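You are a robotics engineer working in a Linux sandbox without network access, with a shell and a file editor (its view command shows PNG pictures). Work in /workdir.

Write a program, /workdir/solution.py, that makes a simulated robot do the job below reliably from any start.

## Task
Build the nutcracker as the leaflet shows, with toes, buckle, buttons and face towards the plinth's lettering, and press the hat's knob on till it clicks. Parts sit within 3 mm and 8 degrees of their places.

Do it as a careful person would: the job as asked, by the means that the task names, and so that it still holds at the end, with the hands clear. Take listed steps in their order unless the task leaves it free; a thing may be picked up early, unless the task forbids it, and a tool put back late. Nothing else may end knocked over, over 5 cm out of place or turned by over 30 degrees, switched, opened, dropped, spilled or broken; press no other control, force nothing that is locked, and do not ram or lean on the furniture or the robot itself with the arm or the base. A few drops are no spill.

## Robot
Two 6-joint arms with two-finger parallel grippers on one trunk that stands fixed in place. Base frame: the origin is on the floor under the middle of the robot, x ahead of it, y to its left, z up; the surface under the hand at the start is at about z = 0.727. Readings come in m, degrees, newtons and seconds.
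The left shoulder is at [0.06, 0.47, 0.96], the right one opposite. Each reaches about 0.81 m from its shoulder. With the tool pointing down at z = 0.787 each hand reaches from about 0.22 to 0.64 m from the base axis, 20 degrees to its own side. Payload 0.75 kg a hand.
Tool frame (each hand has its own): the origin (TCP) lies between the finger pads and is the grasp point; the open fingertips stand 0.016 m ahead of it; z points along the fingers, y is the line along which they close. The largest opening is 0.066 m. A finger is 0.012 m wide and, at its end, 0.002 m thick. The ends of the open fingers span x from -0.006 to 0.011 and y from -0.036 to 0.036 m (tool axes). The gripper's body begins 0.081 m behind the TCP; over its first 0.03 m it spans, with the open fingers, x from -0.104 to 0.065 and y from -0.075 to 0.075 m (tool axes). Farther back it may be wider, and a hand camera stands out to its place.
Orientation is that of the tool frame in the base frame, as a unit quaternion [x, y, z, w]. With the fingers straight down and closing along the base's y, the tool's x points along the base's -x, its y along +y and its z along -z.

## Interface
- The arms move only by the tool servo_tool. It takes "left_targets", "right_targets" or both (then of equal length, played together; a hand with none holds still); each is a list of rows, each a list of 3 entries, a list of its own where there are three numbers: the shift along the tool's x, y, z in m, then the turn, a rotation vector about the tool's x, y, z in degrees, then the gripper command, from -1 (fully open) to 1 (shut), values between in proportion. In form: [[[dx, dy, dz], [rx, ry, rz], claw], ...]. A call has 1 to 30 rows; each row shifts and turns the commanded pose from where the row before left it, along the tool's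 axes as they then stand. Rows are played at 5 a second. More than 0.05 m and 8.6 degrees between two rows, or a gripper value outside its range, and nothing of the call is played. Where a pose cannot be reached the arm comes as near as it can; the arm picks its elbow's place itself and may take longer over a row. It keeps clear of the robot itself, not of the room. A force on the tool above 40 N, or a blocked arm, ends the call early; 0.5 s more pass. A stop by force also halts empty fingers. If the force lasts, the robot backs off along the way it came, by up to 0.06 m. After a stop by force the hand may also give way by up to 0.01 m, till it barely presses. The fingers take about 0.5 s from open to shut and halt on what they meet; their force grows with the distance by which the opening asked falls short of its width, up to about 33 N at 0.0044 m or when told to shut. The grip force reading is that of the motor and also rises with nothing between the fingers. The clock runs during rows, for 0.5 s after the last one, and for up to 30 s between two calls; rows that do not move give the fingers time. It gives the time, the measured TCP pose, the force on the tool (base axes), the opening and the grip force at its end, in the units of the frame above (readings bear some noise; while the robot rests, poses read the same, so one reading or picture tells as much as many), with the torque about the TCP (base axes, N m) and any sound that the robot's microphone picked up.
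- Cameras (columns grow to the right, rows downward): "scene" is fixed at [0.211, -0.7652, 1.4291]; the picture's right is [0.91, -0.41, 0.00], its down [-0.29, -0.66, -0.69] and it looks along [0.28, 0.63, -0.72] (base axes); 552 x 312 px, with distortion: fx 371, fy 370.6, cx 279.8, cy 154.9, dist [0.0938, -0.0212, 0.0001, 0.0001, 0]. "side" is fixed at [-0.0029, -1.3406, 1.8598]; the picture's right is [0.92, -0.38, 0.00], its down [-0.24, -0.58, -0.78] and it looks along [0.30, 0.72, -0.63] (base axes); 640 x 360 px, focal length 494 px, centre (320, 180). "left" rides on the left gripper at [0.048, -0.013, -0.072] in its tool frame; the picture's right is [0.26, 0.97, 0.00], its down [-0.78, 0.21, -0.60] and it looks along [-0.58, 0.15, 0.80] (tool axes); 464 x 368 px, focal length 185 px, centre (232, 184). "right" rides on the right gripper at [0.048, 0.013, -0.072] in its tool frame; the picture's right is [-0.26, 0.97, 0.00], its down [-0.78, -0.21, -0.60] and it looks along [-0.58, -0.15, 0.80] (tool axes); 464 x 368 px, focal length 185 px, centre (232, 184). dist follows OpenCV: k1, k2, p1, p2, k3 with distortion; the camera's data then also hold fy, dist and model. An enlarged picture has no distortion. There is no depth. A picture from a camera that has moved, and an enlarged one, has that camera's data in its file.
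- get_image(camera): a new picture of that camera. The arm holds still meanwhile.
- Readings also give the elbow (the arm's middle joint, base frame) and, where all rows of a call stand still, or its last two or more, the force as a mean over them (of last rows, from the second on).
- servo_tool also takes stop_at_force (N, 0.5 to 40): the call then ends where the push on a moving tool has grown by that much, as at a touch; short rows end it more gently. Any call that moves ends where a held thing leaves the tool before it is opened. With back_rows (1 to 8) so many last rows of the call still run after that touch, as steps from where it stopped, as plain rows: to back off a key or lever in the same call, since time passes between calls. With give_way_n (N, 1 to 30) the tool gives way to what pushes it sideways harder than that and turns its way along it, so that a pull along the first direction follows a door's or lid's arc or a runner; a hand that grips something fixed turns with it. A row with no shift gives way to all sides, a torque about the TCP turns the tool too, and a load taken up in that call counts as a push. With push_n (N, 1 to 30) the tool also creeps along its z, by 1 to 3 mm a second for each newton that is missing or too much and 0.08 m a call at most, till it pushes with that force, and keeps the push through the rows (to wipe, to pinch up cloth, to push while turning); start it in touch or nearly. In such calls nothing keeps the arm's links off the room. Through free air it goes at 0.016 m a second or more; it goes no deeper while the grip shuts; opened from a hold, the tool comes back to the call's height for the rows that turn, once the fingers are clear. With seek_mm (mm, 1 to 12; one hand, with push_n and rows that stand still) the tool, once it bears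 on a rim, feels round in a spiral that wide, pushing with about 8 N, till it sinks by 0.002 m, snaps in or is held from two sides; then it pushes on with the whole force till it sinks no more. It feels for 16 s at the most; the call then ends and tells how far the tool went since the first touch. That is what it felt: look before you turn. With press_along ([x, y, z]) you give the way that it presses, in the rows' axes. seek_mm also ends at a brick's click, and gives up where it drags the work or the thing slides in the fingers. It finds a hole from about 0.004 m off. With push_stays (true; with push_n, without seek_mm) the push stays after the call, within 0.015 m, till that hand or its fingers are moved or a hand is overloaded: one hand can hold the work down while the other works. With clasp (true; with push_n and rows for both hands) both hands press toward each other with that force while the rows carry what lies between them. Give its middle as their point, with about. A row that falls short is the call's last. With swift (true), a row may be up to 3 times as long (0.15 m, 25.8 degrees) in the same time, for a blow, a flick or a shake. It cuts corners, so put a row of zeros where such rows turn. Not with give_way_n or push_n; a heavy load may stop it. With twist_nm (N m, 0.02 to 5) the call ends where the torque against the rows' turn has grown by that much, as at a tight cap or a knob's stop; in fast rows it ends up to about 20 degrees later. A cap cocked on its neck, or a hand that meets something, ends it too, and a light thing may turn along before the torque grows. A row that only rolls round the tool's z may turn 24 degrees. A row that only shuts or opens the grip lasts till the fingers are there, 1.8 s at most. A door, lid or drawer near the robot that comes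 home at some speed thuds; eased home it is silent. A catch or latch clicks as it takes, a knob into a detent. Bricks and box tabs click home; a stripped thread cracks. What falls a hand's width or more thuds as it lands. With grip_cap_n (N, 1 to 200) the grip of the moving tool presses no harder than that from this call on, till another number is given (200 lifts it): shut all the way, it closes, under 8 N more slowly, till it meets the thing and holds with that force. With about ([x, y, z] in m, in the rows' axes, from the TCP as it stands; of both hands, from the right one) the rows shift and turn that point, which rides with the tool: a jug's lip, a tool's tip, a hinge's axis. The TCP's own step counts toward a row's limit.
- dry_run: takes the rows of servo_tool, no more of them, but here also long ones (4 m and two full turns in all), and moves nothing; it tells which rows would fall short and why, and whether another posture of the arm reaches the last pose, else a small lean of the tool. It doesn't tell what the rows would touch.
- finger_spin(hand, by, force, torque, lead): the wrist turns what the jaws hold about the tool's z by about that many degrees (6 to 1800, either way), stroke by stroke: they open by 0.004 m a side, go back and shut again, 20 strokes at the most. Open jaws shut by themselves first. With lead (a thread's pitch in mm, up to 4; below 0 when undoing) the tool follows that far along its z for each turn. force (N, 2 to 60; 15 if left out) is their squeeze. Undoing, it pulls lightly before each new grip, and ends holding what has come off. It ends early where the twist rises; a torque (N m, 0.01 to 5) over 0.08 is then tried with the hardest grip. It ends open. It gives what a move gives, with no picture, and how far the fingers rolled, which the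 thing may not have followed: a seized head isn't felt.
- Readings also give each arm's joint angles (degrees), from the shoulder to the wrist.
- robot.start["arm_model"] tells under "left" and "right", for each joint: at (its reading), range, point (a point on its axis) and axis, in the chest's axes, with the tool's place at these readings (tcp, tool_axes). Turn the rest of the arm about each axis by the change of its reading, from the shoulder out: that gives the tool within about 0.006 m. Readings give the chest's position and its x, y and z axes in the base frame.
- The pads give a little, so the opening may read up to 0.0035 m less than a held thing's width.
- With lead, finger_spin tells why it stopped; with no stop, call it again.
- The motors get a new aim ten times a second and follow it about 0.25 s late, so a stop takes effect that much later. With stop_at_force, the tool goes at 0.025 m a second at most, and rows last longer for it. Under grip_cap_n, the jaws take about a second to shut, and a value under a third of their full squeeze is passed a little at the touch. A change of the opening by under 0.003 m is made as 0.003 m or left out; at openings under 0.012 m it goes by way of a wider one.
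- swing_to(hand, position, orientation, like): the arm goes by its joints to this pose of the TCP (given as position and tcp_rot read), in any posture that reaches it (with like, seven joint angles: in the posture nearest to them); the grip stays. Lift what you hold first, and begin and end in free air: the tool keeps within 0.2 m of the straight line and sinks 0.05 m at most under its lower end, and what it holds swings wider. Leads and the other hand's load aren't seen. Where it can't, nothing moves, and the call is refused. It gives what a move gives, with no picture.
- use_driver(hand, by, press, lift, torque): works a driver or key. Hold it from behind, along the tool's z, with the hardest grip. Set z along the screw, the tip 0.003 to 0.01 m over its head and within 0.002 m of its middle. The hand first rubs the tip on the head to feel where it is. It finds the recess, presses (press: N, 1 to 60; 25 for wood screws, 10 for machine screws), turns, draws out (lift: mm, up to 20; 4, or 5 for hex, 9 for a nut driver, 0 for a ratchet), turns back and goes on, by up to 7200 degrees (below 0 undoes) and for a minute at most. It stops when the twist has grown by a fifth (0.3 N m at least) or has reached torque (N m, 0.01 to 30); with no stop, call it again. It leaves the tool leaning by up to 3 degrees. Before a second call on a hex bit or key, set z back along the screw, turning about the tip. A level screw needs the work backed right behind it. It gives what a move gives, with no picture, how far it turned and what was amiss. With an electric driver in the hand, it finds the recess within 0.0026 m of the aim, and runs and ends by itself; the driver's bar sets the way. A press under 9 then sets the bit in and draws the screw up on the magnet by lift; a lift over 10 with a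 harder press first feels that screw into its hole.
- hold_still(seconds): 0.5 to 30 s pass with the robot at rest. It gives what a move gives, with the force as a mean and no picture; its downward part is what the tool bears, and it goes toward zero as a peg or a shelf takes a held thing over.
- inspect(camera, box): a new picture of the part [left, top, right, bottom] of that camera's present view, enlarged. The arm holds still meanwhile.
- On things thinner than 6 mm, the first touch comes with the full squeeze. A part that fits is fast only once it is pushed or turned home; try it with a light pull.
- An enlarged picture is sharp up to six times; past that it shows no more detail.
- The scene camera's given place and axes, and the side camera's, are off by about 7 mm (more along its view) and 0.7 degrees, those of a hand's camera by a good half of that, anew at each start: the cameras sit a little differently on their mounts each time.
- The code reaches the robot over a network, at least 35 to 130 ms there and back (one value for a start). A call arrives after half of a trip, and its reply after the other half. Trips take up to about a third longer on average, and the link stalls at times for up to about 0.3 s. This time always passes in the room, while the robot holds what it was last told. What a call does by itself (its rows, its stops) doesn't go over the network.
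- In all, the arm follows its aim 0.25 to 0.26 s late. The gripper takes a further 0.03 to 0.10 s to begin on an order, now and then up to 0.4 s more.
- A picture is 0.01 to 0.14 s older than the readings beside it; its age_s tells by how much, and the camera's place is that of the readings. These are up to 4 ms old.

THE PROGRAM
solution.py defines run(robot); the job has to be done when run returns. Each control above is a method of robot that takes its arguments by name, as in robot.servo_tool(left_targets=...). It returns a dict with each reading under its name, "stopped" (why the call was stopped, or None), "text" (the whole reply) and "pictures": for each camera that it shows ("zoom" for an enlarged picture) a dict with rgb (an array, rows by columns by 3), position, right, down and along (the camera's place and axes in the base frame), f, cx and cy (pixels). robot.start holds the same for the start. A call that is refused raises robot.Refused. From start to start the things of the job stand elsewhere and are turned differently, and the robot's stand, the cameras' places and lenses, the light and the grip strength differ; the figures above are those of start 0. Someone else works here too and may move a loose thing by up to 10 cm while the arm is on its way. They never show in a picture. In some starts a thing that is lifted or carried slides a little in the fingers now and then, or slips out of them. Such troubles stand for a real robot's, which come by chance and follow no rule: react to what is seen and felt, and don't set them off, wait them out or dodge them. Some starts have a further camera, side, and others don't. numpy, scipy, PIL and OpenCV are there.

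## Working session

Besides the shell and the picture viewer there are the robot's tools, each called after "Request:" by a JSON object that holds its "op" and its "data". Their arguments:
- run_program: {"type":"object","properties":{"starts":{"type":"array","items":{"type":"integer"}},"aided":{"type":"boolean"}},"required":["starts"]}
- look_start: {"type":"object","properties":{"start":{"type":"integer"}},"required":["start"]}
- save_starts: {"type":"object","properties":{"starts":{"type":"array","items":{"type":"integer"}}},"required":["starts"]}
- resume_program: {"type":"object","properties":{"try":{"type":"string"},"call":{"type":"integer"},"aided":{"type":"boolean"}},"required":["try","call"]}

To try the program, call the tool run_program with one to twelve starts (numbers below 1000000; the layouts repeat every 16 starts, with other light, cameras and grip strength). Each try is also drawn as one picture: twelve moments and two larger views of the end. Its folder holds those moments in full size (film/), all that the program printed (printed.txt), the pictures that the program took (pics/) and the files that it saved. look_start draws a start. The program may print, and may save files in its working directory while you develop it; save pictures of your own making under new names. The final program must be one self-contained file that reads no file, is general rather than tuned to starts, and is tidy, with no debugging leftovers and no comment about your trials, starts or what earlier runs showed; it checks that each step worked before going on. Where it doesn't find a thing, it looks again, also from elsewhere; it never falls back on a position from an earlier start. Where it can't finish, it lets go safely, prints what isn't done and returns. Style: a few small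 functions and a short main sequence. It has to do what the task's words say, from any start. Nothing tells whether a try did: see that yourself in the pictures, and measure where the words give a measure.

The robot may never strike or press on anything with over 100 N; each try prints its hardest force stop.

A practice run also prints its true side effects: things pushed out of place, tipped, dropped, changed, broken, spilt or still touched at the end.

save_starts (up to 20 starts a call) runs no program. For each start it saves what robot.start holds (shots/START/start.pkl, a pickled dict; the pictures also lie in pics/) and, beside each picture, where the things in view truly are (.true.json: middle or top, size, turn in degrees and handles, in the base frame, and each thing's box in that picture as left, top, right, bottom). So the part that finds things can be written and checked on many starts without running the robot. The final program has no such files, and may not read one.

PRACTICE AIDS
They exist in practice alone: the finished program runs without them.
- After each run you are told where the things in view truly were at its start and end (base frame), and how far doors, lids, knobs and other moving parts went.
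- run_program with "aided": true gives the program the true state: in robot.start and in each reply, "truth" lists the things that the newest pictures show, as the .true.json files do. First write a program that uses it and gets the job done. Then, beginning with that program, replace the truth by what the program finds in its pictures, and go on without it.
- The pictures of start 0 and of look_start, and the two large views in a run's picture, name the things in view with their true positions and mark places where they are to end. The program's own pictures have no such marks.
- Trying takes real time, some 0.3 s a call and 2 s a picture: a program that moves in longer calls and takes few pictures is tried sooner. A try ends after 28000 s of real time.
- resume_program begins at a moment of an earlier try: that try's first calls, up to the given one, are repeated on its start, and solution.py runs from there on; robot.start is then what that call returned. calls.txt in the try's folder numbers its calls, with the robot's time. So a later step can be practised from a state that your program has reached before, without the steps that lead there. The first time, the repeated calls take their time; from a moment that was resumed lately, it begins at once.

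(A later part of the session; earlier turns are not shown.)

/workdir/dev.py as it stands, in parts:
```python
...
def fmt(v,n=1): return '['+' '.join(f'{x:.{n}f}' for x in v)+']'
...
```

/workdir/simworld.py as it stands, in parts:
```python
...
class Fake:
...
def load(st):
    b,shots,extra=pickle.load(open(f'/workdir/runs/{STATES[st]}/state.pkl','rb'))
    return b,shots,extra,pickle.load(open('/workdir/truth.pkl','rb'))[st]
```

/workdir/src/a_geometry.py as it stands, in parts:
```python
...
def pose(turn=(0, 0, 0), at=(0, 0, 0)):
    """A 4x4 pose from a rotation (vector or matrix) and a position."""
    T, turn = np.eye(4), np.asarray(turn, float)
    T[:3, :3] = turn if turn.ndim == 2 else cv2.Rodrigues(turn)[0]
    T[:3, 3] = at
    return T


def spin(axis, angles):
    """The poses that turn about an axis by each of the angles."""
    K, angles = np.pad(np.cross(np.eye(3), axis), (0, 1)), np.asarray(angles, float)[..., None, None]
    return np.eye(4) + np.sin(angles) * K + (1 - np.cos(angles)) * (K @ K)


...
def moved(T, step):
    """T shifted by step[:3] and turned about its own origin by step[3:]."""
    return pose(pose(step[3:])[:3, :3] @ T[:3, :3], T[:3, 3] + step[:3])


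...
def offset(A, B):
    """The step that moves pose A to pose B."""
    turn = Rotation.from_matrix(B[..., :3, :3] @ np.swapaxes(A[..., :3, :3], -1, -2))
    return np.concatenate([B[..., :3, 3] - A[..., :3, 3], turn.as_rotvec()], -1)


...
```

```bash
cd /workdir && cat src/e_planning.py src/f_bench.py src/g_calibration.py src/i_handling.py
```

```text
# ---------------------------------------------------------------- planning

PARK = np.array([0, -35, 100, 0, 95, 0]) * DEG
RAISES = np.array([[0, s, e, 0, 0, 0] for s, e in ((0, 0), (-7, 0), (-20, 0), (-15, 22), (-35, 20), (-55, 45))]) * DEG
TURNS = spin(Z, np.arange(0, 360, 10) * DEG)
BACK, LIFT, HOVER, GAP = 50 * MM, 40 * MM, 20 * MM, 10 * MM
DEPTHS = {8: 0, 3.5: 0.6, -4: 10}  # mm that the fingertips go past a part's axis, and the cost of that
RANDOM = np.random.default_rng(0)


def slack(joints):
    """How far the joints are from their nearest limit."""
    return np.minimum(joints - LOW, HIGH - joints).min(-1)


def route(arm, goal, obstacles):
    """Joint angles to pass through on a short way to the goal that keeps well clear of the obstacles."""
    start = arm.joints
    least = min(0, *clearance(arm.balls(np.array([start, goal]), arm.opening), obstacles)) - MM
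    above = [*(start + RAISES[1:]), *(goal + RAISES[1:]), PARK]
    strays = [end + RANDOM.normal(0, 15 * DEG, 6) for end in (start, goal) for _ in range(7)]
    for stops, margin in (([], 25 * MM), (above, least), (above + strays, least)):
        nodes = np.array([start, goal] + [np.clip(stop, LOW, HIGH) for stop in stops])
        pairs = np.triu_indices(len(nodes), 1)
        balls = arm.balls(np.linspace(nodes[pairs[0]], nodes[pairs[1]], 30), arm.opening)
        steps = norm(np.gradient(balls[..., ::9, :3], axis=0), axis=-1).max(-1)
        gaps = clearance(balls, obstacles, 45 * MM)
        costs, narrowest = np.zeros((2, len(nodes), len(nodes)))
        costs[pairs] = 0.1 + (steps * (1 + 300 * np.exp((steps / 2 - gaps) / (5 * MM)))).sum(0)
        narrowest[pairs] = narrowest[pairs[::-1]] = gaps.min(0)
        following, path = dijkstra(costs, False, 1, True)[1], [0]
        while path[-1] != 1:
            path.append(following[path[-1]])
        if narrowest[path[:-1], path[1:]].min() > margin:
            return nodes[path[1:]]
    raise Trouble(f'no free way for the {arm.side} arm')


def viewpoints(arm, point, distances, obstacles):
    """Postures from which the arm's camera faces a point."""
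    tools = np.tile(np.eye(4), (6000, 1, 1))
    tools[:, :3, :3] = Rotation.random(len(tools), RANDOM).as_matrix()
    in_tool = arm.mount[:3, 3] + RANDOM.uniform(*distances, (len(tools), 1)) * [-0.25, 0, 0.97]
    tools[:, :3, 3] = point - (tools[:, :3, :3] @ in_tool[..., None])[..., 0]
    joints = arm.inverse(tools)
    joints = joints[(slack(joints) > 0) & (np.abs(joints[:, 3]) < 110 * DEG)]
    return joints[clearance(arm.balls(joints, arm.opening), obstacles, 40 * MM) > 35 * MM]


@functools.cache
def grasps(kind):
    """Tool poses in a part's frame (by turn about its axis and by style), their jaw widths and their costs."""
    height, wide, narrow = np.array(WAISTS[kind]) * MM
    leans = [spin(Y, np.pi - lean * DEG) for lean in range(0, 151, 10)]
    hands = [spin(Z, roll) @ pose(at=(-3.7 * MM, 0, (depth - 16) * MM)) for roll in (0, np.pi) for depth in DEPTHS]
    length = SHAPES[kind].corners[:, 2].max()
    holds = [raised(lean, height) for lean in leans] + [raised(spin(X, np.pi / 2), length / 2)]
    poses = TURNS[:, None] @ np.array([hold @ hand for hold in holds for hand in hands])
    across, along, endwise = np.moveaxis(np.abs(poses[..., :3, 1]), -1, 0)
    widths = 2 * np.hypot(wide * across, narrow * along) + length * endwise
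    costs = (np.resize(list(DEPTHS.values()), poses.shape[1]) + 0.25 * np.arccos(-poses[..., 2, 2]) ** 2 + 3 * endwise
             + (wide > narrow) * (2 * along + 1.5) * across)
    part = [Body(SHAPES[kind], pose())]
    closed = clearance(carried(poses, finger_balls(widths)), part) > -1.5 * MM
    entering = clearance(carried(np.array([poses @ pose(at=-Z * BACK * k) for k in (0.15, 0.3, 0.5, 0.75)]),
                                 finger_balls(widths + GAP)), part).min(0) > MM
    return poses, widths, np.where(closed & entering & (widths < OPEN - 6 * MM), costs, np.inf)


def grasp_costs(arm, kind, T, lift, obstacles):
    """What it costs the arm to take or leave a part at the pose T with each of its grasps."""
    (poses, widths, own), shares = grasps(kind), (0, 0.15, 0.35, 0.6, 1)
    joints = arm.inverse(np.array([T @ poses @ pose(at=-Z * BACK * k) for k in shares]
                                  + [raised(T, lift * k) @ poses for k in shares]))
    usable = np.isfinite(own) & (slack(joints).min(0) > 0) & (np.ptp(joints, axis=0).max(-1) < 70 * DEG)
    opening = np.array([np.minimum(widths + GAP, OPEN)] * 5 + [widths] * 5)
    usable[usable] = clearance(arm.balls(joints[0, usable], widths[usable]), obstacles, 2 * MM) > MM
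    gaps = clearance(arm.balls(joints[:, usable], opening[:, usable]), obstacles, 12 * MM).min(0)
    costs = np.full(own.shape, np.inf)
    costs[usable] = np.where(gaps > MM, (5 * MM / gaps) ** 2, np.inf) + 2 * np.exp(-slack(joints[:, usable]).min(0) / (8 * DEG))
    return costs + own / 2


def stations(arms, kind, T, any_turn, lift, obstacles):
    """The pose T, or all its turns about the part's axis, each with its costs by arm and grasp."""
    costs = np.array([grasp_costs(arm, kind, T, lift, obstacles) for arm in arms])
    return [(T @ turn, np.roll(costs, -k, 1)) for k, turn in enumerate(TURNS if any_turn else TURNS[:1])]


def cheapest_carry(start, goals, rests):
    """Of the ways from the costs start to a goal, by way of up to two rests: the cost and the first carry."""
    places = goals + rests
    costs = np.array([costs.ravel() for _, costs in places], np.float32)
    onward = np.r_[np.zeros(len(goals)), np.full(len(rests), np.inf)].astype(np.float32)
    for _ in range(2):
        onward[len(goals):] = 2 + (costs[len(goals):] + (costs + onward[:, None]).min(0)).min(1)
    total = costs + onward[:, None] + start.ravel().astype(np.float32)
    place, choice = np.unravel_index(total.argmin(), total.shape)
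    return total[place, choice], np.unravel_index(choice, start.shape), places[place][0], place < len(goals)


# ---------------------------------------------------------------- the bench and what is known of it

TABLE = slab('table', (0, 1200), (-1200, 1200), (-60, -12))
STAND = Body(Shape(1000, ('none', block((-200, 179), (-700, 700), (700, 836))),
                   *[disc('none', 85, 836, 1000, at=(60, 470 * s)) for s in SIDES]), pose())


class Bench:
    """The two arms and the things before them."""

    def __init__(self, robot):
        self.arms = [Arm(robot, side) for side in ('left', 'right')]
        self.plinth, self.board = Body(PLINTH, pose(at=0.74 * Z), 'plinth'), Body(BOARD, pose(), 'board')
        self.fixtures, self.loose, self.built = [STAND], [], []

    @property
    def table(self):
        return Body(TABLE, pose(at=self.plinth.pose[2, 3] * Z))

    def scene(self, *without):
        bodies = [self.table, self.board, self.plinth] + self.fixtures + self.loose + self.built
        return [body for body in bodies if body not in without]

    def other(self, arm):
        return self.arms[arm is self.arms[0]]

    def obstacles(self, arm):
        return self.scene(arm.held) + self.other(arm).bodies()

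    def travel(self, arm, joints):
        *stops, last = route(arm, joints, self.obstacles(arm))
        for stop in stops:
            arm.move(stop, rest=0, learning=0)
        arm.move(last, rest=3, learning=0.2)

    def shoot(self, arm):
        return Shot(arm, self.other(arm).bodies())

    def face(self, arm, bodies, point, known=(), distances=(0.15, 0.3)):
        """Shoot a point from where the arm's camera adds most to what the known views tell of the bodies."""
        scene, others = self.scene(), self.other(arm).bodies()
        so_far = [sum((Outline(view, body, scene).information() for view in known), spread(2, 6)) for body in bodies]

        def doubt(joints):
            eye = Body(None, arm.forward(joints) @ arm.mount)
            eye.blockers = jaws(arm.forward(joints), arm.opening) + others
            view = arm.lens.through(eye)
            total = sum(np.diag(inv(weight + Outline(view, body, scene).information())) @ np.repeat([1, body.shape.radius ** 2], 3)
                        for body, weight in zip(bodies, so_far))
            return total + (0.05 * MM * norm(joints - arm.joints)) ** 2

        postures = viewpoints(arm, point, distances, self.obstacles(arm))
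        if not len(postures):
            raise Trouble(f'the {arm.side} camera cannot face the {bodies[0].name}')
        self.travel(arm, min(postures[:70], key=doubt))
        return self.shoot(arm)

    def free_spots(self, part, count):
        """Places on the board, far apart, where a part can be put down."""
        spots = apply(self.board.pose, np.array(block(range(-290, 291, 10), range(-110, 111, 10), (0,))) * MM)
        room = clearance(np.c_[spots + 10 * MM * Z, np.zeros(len(spots))][:, None], self.scene(part)[2:], 0.1)
        spots = spots[room > min(part.shape.radius + 30 * MM, 0.9 * room.max())]
        chosen = [spots[norm(spots[:, :2] - (0.3, 0), axis=1).argmin()]]
        while len(chosen) < count:
            chosen.append(spots[norm(spots[:, None] - chosen, axis=2).min(1).argmax()])
        return chosen

    def plan(self, part, seat, entry):
        """The next carry on the part's way to its seat: arm, grasp, jaw width, where to, and whether that is the seat."""
        def options(T, any_turn, lift=LIFT):
            return stations(self.arms, part.name, T, any_turn, lift, self.scene(part))

        start, round_part = options(part.pose, False)[0][1], part.name not in KEYED
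        goals, rests = options(seat, round_part, entry + HOVER), []
        best = cheapest_carry(start, goals, rests)
        if best[0] > 5:
            rests += [rest for spot in self.free_spots(part, 10) for rest in options(pose(at=spot), True)]
            best = cheapest_carry(start, goals, rests)
        if best[0] > 14 and abs(part.pose[2, 2]) < 0.3:
            lying = pose(at=-np.r_[part.middle[:2], part.corners[:, 2].min()]) @ part.pose
            rests += [rest for spot in self.free_spots(part, 5) for turn in TURNS[::4]
                      for rest in options(pose(at=spot) @ turn @ lying, round_part)]
            best = cheapest_carry(start, goals, rests)
        cost, (arm, *grasp), place, home = best
        if not np.isfinite(cost):
            raise Trouble(f'no grasp takes the {part.name} to its place')
        poses, widths, _ = grasps(part.name)
        trace('plan', part.name, cost, arm, grasp, home)  #DEV
        return self.arms[arm], poses[tuple(grasp)], widths[tuple(grasp)], place, home


# ---------------------------------------------------------------- calibrating the arms on the plinth

BY_JOINTS = spread(0.3, 0.06)
Fix = collections.namedtuple('Fix', 'shot eye weight')


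def green_patches(view, height):
    """Poses of the plinth that would explain the green patches in a view."""
    red, green, blue = np.log(view.smooth + 40.0).transpose(2, 0, 1)
    mask = cv2.morphologyEx(np.uint8(green - np.maximum(red, blue) > 0.08), cv2.MORPH_OPEN, np.ones((3, 3)))
    for contour in cv2.findContours(mask, cv2.RETR_EXTERNAL, cv2.CHAIN_APPROX_SIMPLE)[0]:
        rays, eye = view.rays(contour[:, 0]), view.eye.pose[:3, 3]
        ground = eye + rays * (height + 20 * MM - eye[2]) / np.minimum(rays[:, 2:], -0.01)
        middle, sides, angle = cv2.minAreaRect(ground[:, :2].astype(np.float32))
        if 0.07 < min(sides) < 0.2 and 0.12 < max(sides) < 0.25:
            yield from (pose(Z * (angle + turn) * DEG, (*middle, height)) for turn in range(0, 360, 90))


def take_fix(bench, shot):
    """Where a camera is in the plinth's frame, if it shows the plinth."""
    probe = Body(PLINTH, bench.plinth.pose)
    guesses = [probe.pose, *green_patches(shot.whole, probe.pose[2, 3])]
    seen = search([shot.whole], probe, [probe], guesses, grid(20 * MM, 4 * MM), 4 * MM, spread(20, 4))
    if seen > 0.5 and shot.whole.shows(probe.corners).mean() > 0.9:
        view = shot.close_up(probe.corners, 12)
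        outlines, covariance = fit([view], [probe], [probe], {shot: (shot.pose, spread(15, 3))}, 2 * MM)
        trace('fix', seen, support(outlines, probe))  #DEV
        if support(outlines, probe) > 0.55:
            return Fix(shot, inv(probe.pose) @ shot.pose, np.linalg.cholesky(inv(covariance + inv(BY_JOINTS))).T)


def adjust(bench, fixes):
    """Find the plinth's pose, the joints' offsets and the cameras' mounts that explain the fixes; gives the worst miss."""
    plinth = fixes[-1].shot.expected @ inv(fixes[-1].eye)
    plinth = pose(Z * np.arctan2(plinth[1, 0], plinth[0, 0]), plinth[:3, 3])
    start = [(arm.offsets, arm.mount) for arm in bench.arms]

    def misses(change):
        bench.plinth.pose, found = moved(plinth, np.r_[change[:3], 0, 0, change[3]]), []
        for arm, (offsets, mount), own in zip(bench.arms, start, change[4:].reshape(2, 12)):
            arm.offsets, arm.mount = offsets + own[:6], moved(mount, own[6:])
            likely, weight = arm.likely_mount
            found += [arm.offsets / DEG / (0.5, 0.5, 0.5, 3, 2, 3), offset(likely, arm.mount) @ np.linalg.cholesky(weight)]
            if its := [(fix.shot.motors, fix.eye, fix.weight) for fix in fixes if fix.shot.arm is arm]:
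                motors, eyes, weights = map(np.array, zip(*its))
                errors = offset(arm.forward(motors + arm.offsets) @ arm.mount, bench.plinth.pose @ eyes)
                found += list((weights @ errors[..., None])[..., 0])
        return np.concatenate(found)

    return np.abs(misses(least_squares(misses, np.zeros(28), loss='soft_l1', f_scale=2, x_scale=0.01, max_nfev=25).x)).max()


def measure_mount(arm, shots):
    """Measure where a camera sits on its hand from how it sees the fingers."""
    eye, hands = Body(None, arm.mount), [jaws(pose(), shot.width) for shot in shots]
    for reach in np.array([2, 0.8, 0.4]) * MM:
        outlines = [outline for shot, hand in zip(shots, hands)
                    for outline in outlines_of([shot.whole.through(eye)], hand[:2], hand, reach)]
        solve(outlines, {eye: (arm.mount, spread(2, 0.3))}, reach * np.geomspace(1, 0.3, 5))
    arm.likely_mount = eye.pose, spread(0.15, 0.15, 0.3, 0.15, 0.15, 0.1)


# ---------------------------------------------------------------- taking, fitting and putting down

RESTING = spread(10, 10, 1, 2, 2, 20)
BUILT = spread(2, 2, 0.7, 0.3, 0.3, 2)
WATCHING = spread(1, 0.2)


def in_frame(T, weight):
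    """A weight matrix that is given along the axes of T, in the base's axes."""
    R = np.kron(np.eye(2), T[:3, :3])
    return R @ weight @ R.T


def see_resting(bench, arm, part, reach):
    views = [bench.shoot(arm).close_up(part.corners, 25)]
    before = part.pose  #DEV
    seen = search(views, part, bench.scene(), [part.pose], grid(reach, MM, (X, Y)), 1.5 * MM, RESTING)
    trace('observe', views, bench.scene(), [part], [before])  #DEV


def see_held(bench, arm, views):
    part, tool = arm.held, arm.pose
    weight, shifts = in_frame(tool, spread(3, 1, 3, 8, 8, 8)), grid(10 * MM, MM, tool[:3, [0, 2]].T)
    seen = search(views, part, bench.scene(), [part.pose], shifts, MM, weight)
    arm.in_hand = inv(tool) @ part.pose


def take(bench, arm, part, grasp, width):
    arm.opening = min(width + GAP, OPEN)
    bench.travel(bench.other(arm), PARK)
    bench.travel(arm, arm.inverse(part.pose @ grasp @ pose(at=-BACK * Z)))
    see_resting(bench, arm, part, 12 * MM)
    arm.slide(part.pose @ grasp @ pose(at=-0.8 * BACK * Z))
    arm.slide(part.pose @ grasp, 10 * MM)
    see_resting(bench, arm, part, 4 * MM)
    arm.settle(part.pose @ grasp, MM)
    arm.held, arm.in_hand = part, inv(arm.pose) @ part.pose
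    arm.grip(width)
    trace('grip', width, arm.read('grip_width'), arm.read('grasp_force'))  #DEV


def lift(bench, arm):
    arm.slide(raised(arm.pose, LIFT))
    views, before = [bench.shoot(arm).close_up(arm.held.corners, 25)], arm.held.pose
    see_held(bench, arm, views)
    trace('observe', views, bench.scene(), [arm.held], [before])  #DEV


def sight(bench, shots, part, base):
    """Measure a part and what it goes on together; the rest of the work shifts with the latter."""
    arm, before = shots[0].arm, base.pose
    of_part, of_base = ([shot.close_up(body.corners, 20) for shot in shots] for body in (part, base))
    was = [part.pose, base.pose]  #DEV
    if arm.held:
        see_held(bench, arm, of_part)
    else:
        search(of_part, part, bench.scene(), [part.pose], grid(6 * MM, MM), MM, spread(3, 5))
    search(of_base, base, bench.scene(), [base.pose], grid(8 * MM, MM, (X, Y)), MM, BUILT)
    priors = {part: (part.pose, spread(2, 3)), base: (base.pose, BUILT), shots[1]: (shots[1].pose, WATCHING)}
    fit(of_part + of_base, [part, base], bench.scene(), priors, 1.5 * MM)
    trace('observe', of_part + of_base, bench.scene(), [part, base], was)  #DEV
    for body in [bench.plinth] + bench.built:
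        if body is not base:
            body.pose = moved(before, offset(before, base.pose) * [1, 1, 1, 0, 0, base is bench.plinth]) @ inv(before) @ body.pose
    if arm.held:
        arm.in_hand = inv(arm.pose) @ part.pose


def over(arm, place, height):
    """The tool pose that holds the part at a height over a place."""
    return place @ pose(at=height * Z) @ inv(arm.in_hand)


def height_over(arm, place):
    return (inv(place) @ arm.held.pose)[2, 3]


def push_home(arm, place):
    """Ease the held part down to its place, stirring it where it sticks; tells whether it got there."""
    stalls = 0
    while (height := height_over(arm, place)) > 0.8 * MM and stalls < 3:
        arm.move(arm.inverse(over(arm, place, max(height - 6 * MM, -2 * MM))), pace=0.3, learning=0)
        trace('step', 'down', arm, place)  #DEV
        if height_over(arm, place) > max(height - 2 * MM, 0.8 * MM):
            arm.press(over(arm, place, height_over(arm, place)), 2 + stalls, (1 + stalls) * MM)
            trace('step', 'stir', arm, place)  #DEV
        stalls = stalls + 1 if height_over(arm, place) > height - MM else 0
    arm.press(arm.pose, 0)
    return stalls < 3


def insert(bench, arm, base, seat, entry):
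    part, watcher = arm.held, bench.other(arm)
    bench.travel(arm, arm.inverse(over(arm, base.pose @ seat, entry + HOVER)))
    own = bench.shoot(arm)
    sight(bench, [own, bench.face(watcher, [part, base], apply(base.pose @ seat, entry * Z), [own.whole])], part, base)
    for _ in range(5):
        arm.slide(over(arm, base.pose @ seat, entry + 14 * MM), 6 * MM)
        arm.slide(over(arm, base.pose @ seat, entry + 9 * MM), 7 * MM)
        sight(bench, [bench.shoot(arm), bench.shoot(watcher)], part, base)
        for height in (5, 2):
            arm.slide(over(arm, base.pose @ seat, entry + height * MM))
            trace('step', 'near', arm, base.pose @ seat)  #DEV
        if push_home(arm, base.pose @ seat) or height_over(arm, base.pose @ seat) < entry - 3 * MM:
            return
        arm.slide(over(arm, base.pose @ seat, entry + HOVER))
    raise Trouble(f'the {part.name} does not go onto the {base.name}')


def put_down(bench, arm, place):
    bench.travel(arm, arm.inverse(raised(place, LIFT) @ inv(arm.in_hand)))
    arm.slide(raised(place, 4 * MM) @ inv(arm.in_hand), 10 * MM)
    arm.move(arm.inverse(raised(place, -2 * MM) @ inv(arm.in_hand)), pace=0.3, learning=0)


def release(bench, arm):
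    arm.held = None
    arm.grip(arm.opening + GAP)
    arm.slide(arm.pose @ pose(at=-BACK * Z))
```

```bash
cd /workdir && cat exp1.py exp3.py simworld.py tmp/c1.py tmp/c3.py tmp/c4.py tmp/short.py tmp/mont.py; ls runs; df -h /workdir | tail -1
```

```text
import sys; sys.path.insert(0,'/workdir')
from simworld import *
SURVEY=np.array([[5,-20,125,15,35,155],[-5,15,80,10,115,-5],[20,10,80,-15,100,-80],[55,25,65,-20,60,-140],[45,-10,120,-35,40,-130]])*DEG
def sweep_fix(b,shot,views,reach):
    shot.pose=shot.expected
    if not shot.whole.shows(b.plinth.corners).mean()>0.9: return
    shot.pose[:3,3]-=sweep([shot.whole],[b.plinth],[b.plinth],grid(reach,max(reach/12,MM),shot.pose[:3,:2].T),max(reach/12,MM))[0]
    fit([shot.whole],[b.plinth],[b.plinth],{shot:(shot.expected,spread(10,3))},min(reach,8*MM))
    n=len(b.fixes); b.take_fix(shot,views,2*MM); e=kin.diff(shot.expected,shot.pose); b.calibrate(); pass
def setup(robot):
    b=Bench(robot); loose,b.plinth,b.board=from_truth(robot.start['truth']); shots=[]; T0=b.plinth.pose
    for a in b.arms: a.move(PARK,learning=0)
    for a in b.arms:
        for q in SURVEY:
            a.move(q,rest=3,learning=0.2); s=b.shoot(a); w,h=s.whole.size
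            s.views=[s.enlarge([x*w,y*h,(x+.5)*w,(y+.5)*h]) for x in (0,.5) for y in (0,.5)]; shots.append(s)
        a.move(PARK,learning=0)
    for s in shots[::-1]: sweep_fix(b,s,s.views,40*MM)
    b.fixtures.append(Body(slab('none',(100,1000),(-1000,1000),(0,830)),pose())); b.fixtures.append(Body(slab('none',(660,1000),(-1000,1000),(0,1010)),pose()))
    extra=[]
    for a in b.arms:
        done=[unit(s.pose[:3,3]-b.plinth.middle) for s in shots if s.arm is a]; own=[]
        for k in range(6):
            a.opening=(66,50,33,17,25,40)[k]*MM
            Q=viewpoints(a,b.plinth.middle,(0.2,0.3),b.obstacles(a)); d=unit((a.forward(Q)@a.mount)[:,:3,3]-b.plinth.middle)
            b.travel(a,Q[(2*norm(d[:,None]-done,axis=2).min(1)+RANDOM.uniform(0,.5,len(d))).argmax()]); s=b.shoot(a); done.append(unit(s.pose[:3,3]-b.plinth.middle))
            s.views=[s.close_up(b.plinth.corners,12)]; sweep_fix(b,s,s.views,12*MM); own.append(s)
        b.measure_mount(a,own); b.calibrate(); a.opening=OPEN; b.travel(a,PARK); extra+=own
    del b.fixtures[1:]
    for s in shots+extra: s.pose=s.expected
    b.loose=loose
    return b,shots,extra
def save(b,name,*more):
    r=b.arms[0].robot
    for a in b.arms: a.robot=None
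    pickle.dump((b,*more),open(name,'wb'))
    for a in b.arms: a.robot=r
def run(robot):
    t=time.process_time(); b,shots,extra=setup(robot); save(b,'state.pkl',shots,extra); pickle.dump(LAG,open('lag.pkl','wb'))
from exp1 import *
def knob(b,a,base,seat):
    g=a.pose
    for f in (4,8,12,15,0):
        a.press(g,f); trace('step',f'press{f}',a,base.pose@seat)
def run(robot):
    b,shots,extra=setup(robot); save(b,'state.pkl',shots,extra)
    T0=from_truth(robot.start['truth'])[1].pose
    for p in b.loose+[b.board]: p.pose=b.plinth.pose@inv(T0)@p.pose
    for t in robot.start['truth']:
        if 'leaflet' in t['name']: b.fixtures.append(Body(slab('none',(-210,210),(-97,97),(0,265)),tpose(t)))
    for kind,on,at,entry in STEPS:
        base=next(x for x in [b.plinth]+b.built if x.name==on); seat=pose(at=np.array(at)*MM); entry*=MM
        part=next(p for p in b.loose if p.name==kind); home=False
        while not home:
            a,grasp,width,place,home=b.plan(part,base.pose@seat,entry)
            take(b,a,part,grasp,width); lift(b,a)
            if home: seat=inv(base.pose)@place; insert(b,a,base,seat,entry)
            else: put_down(b,a,place)
            if home and kind=='knob': knob(b,a,base,seat)
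            release(b,a)
        sight(b,[b.shoot(a),b.shoot(b.other(a))],part,base); print('PLACED',kind,fmt(kin.diff(base.pose@seat,part.pose)),'t',a.reading['time'],flush=True)
        b.loose.remove(part); b.built.append(part)
    for a in b.arms: b.travel(a,PARK)
from dev import *
class Fake:
    def __init__(s,st): s.start=pickle.load(open(f'/workdir/shots/{st}/start.pkl','rb'))
def from_truth(things,rng=np.random.default_rng(0)):
    B=[]
    for t in things:
        n=t['name'].split()[-1]
        if n in SHAPES:
            S=SHAPES[n]; T=tpose(t)@pose(at=-S.middle*[1,1,0])
            if t['tilt']>60:
                T=pose(Z*rng.uniform(0,6.28),t['centre'])@spin(Y,np.pi/2)@spin(Z,np.pi*rng.integers(2))@pose(at=-S.middle)
            elif t['tilt']: T=pose(Z*t['yaw']*DEG,t['centre'])@pose(at=-S.middle); T=moved(T,np.r_[0,0,0.004,0,0.4,0])
            B.append(Body(S,T,n))
        elif n=='plinth': pl=Body(PLINTH,tpose(t),n)
        elif n=='board': bo=Body(BOARD,tpose(t)@pose(at=Z*.012),n)
    return B,pl,bo
STATES={0:'017_start0',1:'017_start1',4:'018_start4',5:'014_start5',**{s:f'019_start{s}' for s in (18,19,22,23,24,25,26,27,28,29,30,31)}}
def load(st):
    b,shots,extra=pickle.load(open(f'/workdir/runs/{STATES[st]}/state.pkl','rb'))
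    return b,shots,extra,pickle.load(open('/workdir/truth.pkl','rb'))[st]
from simworld import *
def cu(s,pts,margin=6):
    v=max(s.views,key=lambda v:v.shows(pts).mean()); return v if v.shows(pts).all() or len(s.views)==1 else s.whole
Shot.close_up=cu
for st in map(int,sys.argv[1:]):
    b,shots,extra,tr=load(st); t0=time.time(); out=[]
    for a in b.arms: a.offsets=np.zeros(6); a.mount=a.given_mount; a.likely_mount=a.mount,spread(4,.4)
    b.plinth.pose=pose(at=.74*Z); fixes=[]; S=[]
    HOOK['fix']=lambda a,c:S.append((a,c))
    for s in shots+extra:
        s.pose=s.expected; f=take_fix(b,s)
        if not f: out.append('-'); continue
        fixes.append(f); w=adjust(b,fixes); out.append(f'{w:.0f}')
        if w>15: fixes=fixes[-1:]; adjust(b,fixes); out[-1]+='!'
    for a in b.arms: measure_mount(a,[s for s in extra if s.arm is a])
    w=adjust(b,fixes); T=tpose([t for t in tr if 'plinth' in t['name']][0])
    print(st,*out,f'| {w:.1f} minsup',fmt(np.min(S,0),2),fmt(kin.diff(T,b.plinth.pose)[[0,1,2,5]]),*[fmt(np.degrees(a.offsets)) for a in b.arms],f'{time.time()-t0:.0f}s',flush=True)
    for s in shots+extra: s.pose=s.expected
    pickle.dump((b,shots,extra,fixes),open(f'tmp/cal{st}.pkl','wb'))
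from simworld import *
def cu(s,pts,margin=6):
    v=max(s.views,key=lambda v:v.shows(pts).mean()); s.used=v if v.shows(pts).all() or len(s.views)==1 else s.whole; return s.used
Shot.close_up=cu
ALL={};ims=[]
for st in map(int,sys.argv[1:]):
    b,shots,extra,tr=load(st); fixes=[];S=[];sup=[]
    HOOK['fix']=lambda a,c:S.append((a,c))
    for s in shots+extra:
        s.pose=s.expected; f=take_fix(b,s)
        if f and s.used is not s.whole: fixes.append(f); sup.append(S[-1][1])
    for a in b.arms: a.likely_mount=b.mounts[a]
    adjust(b,fixes); out=[]
    for f,k in zip(fixes,sup):
        e=offset(f.shot.expected,b.plinth.pose@f.eye); r=np.abs(f.weight@e).max(); out.append(f'{f.shot.arm.side[0]}{k:.2f}/{r:.0f}')
        if r>7.5:
            f.shot.pose=b.plinth.pose@f.eye; im=draw(f.shot.used,bodies=[b.plinth]); R=np.kron(np.eye(2),(f.shot.pose@inv(f.shot.arm.mount))[:3,:3].T)
            cv2.putText(im,f'{st} {k:.2f} {r:.0f}',(5,20),0,.6,(255,255,0),2); ims.append(im); print('  ',st,k.round(2),r.round(),fmt(R@e*np.repeat([1000,57.3],3)),fmt(np.degrees(f.shot.motors),0))
    print(st,*out)
    ALL[st]=(b.plinth.pose,[(a.side,a.offsets,a.mount,a.likely_mount) for a in b.arms],[(f.shot.arm.side,f.shot.motors,f.eye,f.weight,k) for f,k in zip(fixes,sup)])
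pickle.dump(ALL,open('tmp/fixes.pkl','wb'))
from simworld import *
ALL=pickle.load(open('tmp/fixes.pkl','rb')); arms={s:Arm(Fake(0),s) for s in ('left','right')}
def U(a,q,cx):
    e,t=a.links(q); return 9.8*(0.75*(t@np.r_[cx,0,-0.11,1])[...,2]+0.7*(e@np.r_[.17,0,0,1])[...,2]+0.55*e[...,2,3])
def tau(a,q,cx=0.0): return np.stack([-(U(a,q+1e-4*np.eye(6)[j],cx)-U(a,q,cx))/1e-4 for j in range(6)],-1)
def run(st,mode):
    T0,A,F=ALL[st]; D=[]
    for side,off,m,lk in A:
        f=[x for x in F if x[0]==side]; q=np.array([x[1] for x in f]); D.append((arms[side],off,m,lk,q,np.array([x[2] for x in f]),np.array([x[3] for x in f]),tau(arms[side],q,0.01)))
    def res(x):
        T=moved(T0,np.r_[x[:3],0,0,x[3]]); out=[];pri=[]
        for (a,off,m,lk,q,E,W,t),o in zip(D,x[4:].reshape(2,18)):
            M=moved(m,o[6:12]); qq=q+off+o[:6]; B=np.eye(4)
            if mode=='flex': qq=qq+o[12:]*t/[1,7,4,.7,.7,.07]
            if mode=='lash': qq=qq+o[12:]*np.tanh(t/[1,.1,.1,.05,.05,.01])
            if mode=='gain': qq=qq+o[12:]*(q-q.mean(0))
            if mode=='base': B=pose(at=a.shoulder)@moved(B,o[12:])@pose(at=-a.shoulder)
            pri+=[(off+o[:6])/DEG/(1,.5,.5,3,2,3),offset(lk[0],M)@np.linalg.cholesky(lk[1]),o[12:]/DEG]
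            out+=list((W@offset(B@a.forward(qq)@M,T@E)[...,None])[...,0])
        res.rms=np.sqrt(np.mean(np.concatenate(out)**2)); return np.concatenate(out+pri)
    x=least_squares(res,np.zeros(40),x_scale=.01,max_nfev=10).x; res(x)
    return res.rms,np.degrees(x[4:].reshape(2,18)[:,12:]).ravel()
for st in ALL:
    R={m:run(st,m) for m in ('none','flex','lash','gain','base')}
    print(st,len(ALL[st][2]),*[f'{m} {r[0]:.2f}' for m,r in R.items()],fmt(R[sys.argv[1]][1]))
import sys
L=open(sys.argv[1]+'/printed.txt').read().splitlines()
for i,l in enumerate(L):
    if l.startswith('  down') and 1<i<len(L)-1 and L[i-1].startswith('  down') and L[i+1].startswith('  down'): continue
    print(l[:170])
import sys
from PIL import Image, ImageDraw
def mont(files,out,cols=3,scale=1.0,label=True):
    ims=[Image.open(f).convert('RGB') if isinstance(f,str) else Image.fromarray(f) for f in files]
    ims=[i.resize((int(i.width*scale),int(i.height*scale)),Image.LANCZOS) for i in ims]
    w=max(i.width for i in ims);h=max(i.height for i in ims)
    W=Image.new('RGB',(w*cols,h*((len(ims)+cols-1)//cols)))
    for j,i in enumerate(ims):
        W.paste(i,((j%cols)*w,(j//cols)*h))
        if label and isinstance(files[j],str): ImageDraw.Draw(W).text(((j%cols)*w+3,(j//cols)*h+3),files[j].split('/')[-1][:-4],fill=(255,255,0))
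    W.save(out)
if __name__=='__main__':
    mont(sys.argv[4:],sys.argv[1],int(sys.argv[2]),float(sys.argv[3]))
002_start2
003_start0
004_start0
005_start0
006_start0
008_start0
008_start14
008_start9
009_start0
010_start0
011_start0
012_start0
012_start6
013_start0
014_start0
014_start5
015_start0
016_start0
017_start0
017_start1
018_start4
019_start18
019_start19
019_start22
019_start23
019_start24
019_start25
019_start26
019_start27
019_start28
019_start29
019_start30
019_start31
/dev/vda        252G  5.2G   77G   7% /
```

View /workdir/start0/pics/000_scene.png

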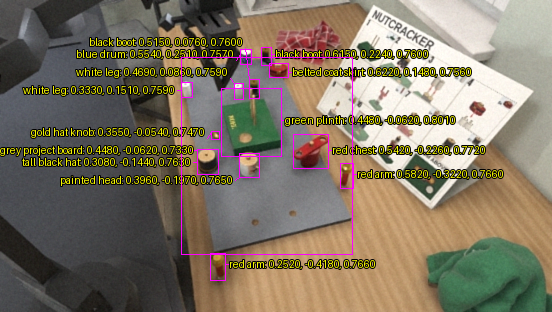

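```bash
cd /workdir && rm tmp/cal*.pkl; sed -i 's/return res.rms,np.degrees(x\[4:\].reshape(2,18)\[:,12:\]).ravel()/return res.rms,(x[4:].reshape(2,18)[:,12:]*np.repeat([1000,57.3],3)).ravel()/; s/for m in (.none.,.flex.,.lash.,.gain.,.base.)/for m in ("none","base")/' tmp/c4.py && ./py tmp/c4.py base; ./py -c "
import pickle
for s in (0,23,31):
    d=pickle.load(open(f'shots/{s}/start.pkl','rb')); print({k:d[k] for k in d if 'chest' in k}); print(d['arm_model']['left'] if s==0 else '')
"
```

```text
0 12 none 1.02 base 0.75 [-0.1 -0.8 0.5 -0.1 -0.1 -0.0 0.1 0.8 -0.5 -0.1 -0.1 0.1]
1 13 none 0.92 base 0.81 [-3.0 -0.2 1.0 0.0 0.0 0.0 3.0 0.2 -1.0 -0.1 -0.2 -0.2]
4 12 none 1.51 base 0.85 [1.9 -1.2 0.2 -0.3 0.2 0.0 -1.9 1.2 -0.2 -0.4 0.2 0.1]
5 12 none 1.03 base 0.61 [2.2 -1.1 -0.6 0.1 -0.1 -0.0 -2.2 1.1 0.6 -0.1 -0.2 0.1]
18 13 none 1.45 base 0.90 [-10.6 -0.2 -0.4 0.4 0.2 -0.5 10.6 0.2 0.4 0.1 0.3 -0.1]
19 11 none 3.35 base 3.06 [-1.8 -2.2 3.9 -0.1 0.0 0.0 1.8 2.2 -3.9 -0.0 0.4 -0.1]
22 13 none 1.28 base 1.01 [-0.5 0.0 0.5 -0.0 0.0 0.0 0.5 -0.0 -0.5 -0.2 -0.2 -0.0]
24 12 none 1.62 base 1.12 [8.4 0.9 0.4 -0.1 0.2 0.1 -8.4 -0.9 -0.4 -0.4 0.1 0.3]
25 12 none 2.74 base 2.47 [-4.5 1.7 0.7 0.0 -0.0 -0.0 4.5 -1.7 -0.7 0.4 0.1 -0.4]
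26 16 none 1.75 base 1.22 [2.3 1.3 0.4 0.1 0.3 0.2 -2.3 -1.3 -0.4 0.1 -0.4 -0.2]
27 12 none 1.97 base 1.03 [-6.6 1.3 0.7 0.4 -0.0 -0.1 6.6 -1.3 -0.7 0.5 -0.6 -0.4]
28 16 none 1.13 base 1.03 [-2.5 -0.2 0.4 0.1 0.1 -0.1 2.5 0.2 -0.4 0.0 -0.2 -0.0]
29 13 none 2.72 base 1.30 [-1.0 3.2 1.2 -0.1 0.2 0.5 1.0 -3.2 -1.2 0.3 0.3 -0.8]
30 12 none 1.49 base 0.76 [-3.3 -2.5 0.5 0.2 -0.2 -0.6 3.3 2.5 -0.5 -0.1 -0.0 0.4]
{'chest position': [0.0001, -0.0001, 0.96], 'chest axes': [[1.0, 0.0002, 0.0], [-0.0002, 1.0, 0.0], [0.0, 0.0, 1.0]]}
{'at': [61.44, 23.35, 0.0, 54.35, -0.05, 103.37, 61.14], 'range': [[-175.0, 175.0], [-104.0, 70.0], [0.0, 0.0], [2.0, 178.0], [-175.0, 175.0], [-105.0, 126.0], [-175.0, 175.0]], 'point': [[0.06, 0.47, -0.048], [0.06, 0.47, 0.0], [0.06, 0.47, 0.0], [0.143, 0.3176, 0.2518], [0.2364, 0.1459, 0.2945], [0.2831, 0.0601, 0.3158], [0.2823, 0.0619, 0.2111]], 'axis': [[0.0, 0.0, -1.0], [0.8783, 0.4781, 0.0], [0.0, 0.0, 0.0], [0.8783, 0.4781, 0.0], [-0.4672, 0.8581, -0.2131], [0.8782, 0.4783, 0.0008], [0.0082, -0.0167, 0.9998]], 'slides': [False, False, False, False, False, False, False], 'tcp': [0.2816, 0.0635, 0.1161], 'tool_axes': [[-1.0, 0.0041, 0.0075], [0.0043, 0.9999, 0.0167], [-0.0074, 0.0167, -0.9998]]}
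{'chest position': [0.0002, -0.0001, 0.9599], 'chest axes': [[1.0, 0.0, 0.0], [0.0, 1.0, 0.0], [0.0, 0.0, 1.0]]}

{'chest position': [0.0001, 0.0001, 0.9601], 'chest axes': [[1.0, 0.0, 0.0], [0.0, 1.0, 0.0], [0.0, 0.0, 1.0]]}
```

```bash
cd /workdir && cat > tmp/c5.py <<'E'
from simworld import *
ALL=pickle.load(open('tmp/fixes.pkl','rb')); arms={s:Arm(Fake(0),s) for s in ('left','right')}
def fk(a,q,e):
    q,up,ahead=np.moveaxis(q,-1,0),-a.sign*Z,-a.sign*X
    el=pose(e[3:6],a.shoulder+e[:3])@spin(up,q[0])@pose(X*e[6],e[7:9]@[X,Y])@spin(Y,q[1])@pose([e[9],0,e[10]],UPPER_ARM+Z*e[11])@spin(Y,q[2]-np.pi/2)
    return el@pose(Z*e[12],(FOREARM+e[13])*X)@spin(ahead,q[3])@pose(Z*e[14])@spin(Y,q[4])@pose(Z*e[15])@spin(ahead,q[5])@pose(Y*np.pi/2,HAND*X)
MODES=dict(none=[],tilt=[],btilt=[3,4],bshift=[0,1,2],base=[0,1,2,3,4],sh=[6],roll=[10],el=[9,10,12],len=[11,13],wr=[14,15],mount=[],f=[])
def run(st,mode):
    T0,A,F=ALL[st]; D=[]; idx=MODES[mode]; n=12+max(1,len(idx))
    for side,off,m,lk in A:
        f=[x for x in F if x[0]==side and x[4]>0.68 and x[1][2]>30*DEG]; q=np.array([x[1] for x in f]); D.append((arms[side],off,m,lk,q,np.array([x[2] for x in f]),np.array([x[3] for x in f])))
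    def res(x):
        T=moved(T0,x[:6]*[1,1,1,mode=='tilt',mode=='tilt',1]); out=[];pri=[x[3:5]/DEG]
        for (a,off,m,lk,q,E,W),o in zip(D,x[6:].reshape(2,n)):
            M=moved(m,o[6:12]); qq=q+off+o[:6]; e=np.zeros(16); e[idx]=o[12:12+len(idx)]
            if mode=='f':
                E=E.copy(); d=((PLINTH.middle-E[:,:3,3])*E[:,:3,2]).sum(1); E[:,:3,3]+=E[:,:3,2]*d[:,None]*o[12]
            pri+=[(off+o[:6])/DEG/(1,.5,.5,3,2,3),offset(lk[0],M)@np.linalg.cholesky(lk[1])*(0.05 if mode=='mount' else 1),o[12:]/DEG]
            out+=list((W@offset(fk(a,qq,e)@M,T@E)[...,None])[...,0])
        res.rms=np.sum(np.concatenate(out)**2); res.n=len(out)*6; return np.concatenate(out+pri)
    x=least_squares(res,np.zeros(6+2*n),x_scale=.01,max_nfev=8).x; res(x)
    return res.rms,res.n,x
print(*MODES)
for st in ALL:
    R={m:run(st,m) for m in MODES}
    print(st,R['none'][1],'|',*[f'{r[0]:4.0f}' for m,r in R.items()],fmt(np.degrees(R['tilt'][2][3:5]),2))
E
./py tmp/c5.py
```

```text
none tilt btilt bshift base sh roll el len wr mount f
0 72 |   74   58   51   51   41   69   72   68   49   71   62   74 [0.01 0.17]
1 78 |   66   63   56   57   51   57   54   53   58   63   61   65 [-0.05 0.03]
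4 66 |  151  100   62  140   44  135  144  139  138  142  140  148 [0.15 -0.18]
5 72 |   77   43   37   46   27   66   68   58   51   67   67   77 [0.05 0.23]
18 72 |  137  106   57  132   55  134  137  119  131  133  130  135 [-0.15 -0.14]
19 60 |   55   49   46   53   43   50   46   42   53   50   48   51 [-0.05 -0.12]
22 66 |  107   95   71   88   65   99  104   99   70  106   99  100 [0.04 0.12]
24 72 |  188  130  105  163   90  141  185  128  165  148  186  188 [0.04 -0.24]
25 66 |  149  105   66  114   30  136  138  137  128  147  132  148 [-0.25 -0.04]
26 90 |  257  243  158  230  129  246  250  231  222  243  247  247 [0.08 0.07]
27 72 |  279  159  111  262   76  236  270  258  268  262  274  278 [-0.15 0.28]
28 90 |   99   90   80   93   76   83   93   81   77   97   90   98 [0.01 0.09]
29 66 |  333  128  121  123   38  281  298  274  198  302  282  334 [-0.17 -0.49]
30 60 |  135   77   64   84   35  114  120  110   89  121  124  134 [0.01 0.35]
```

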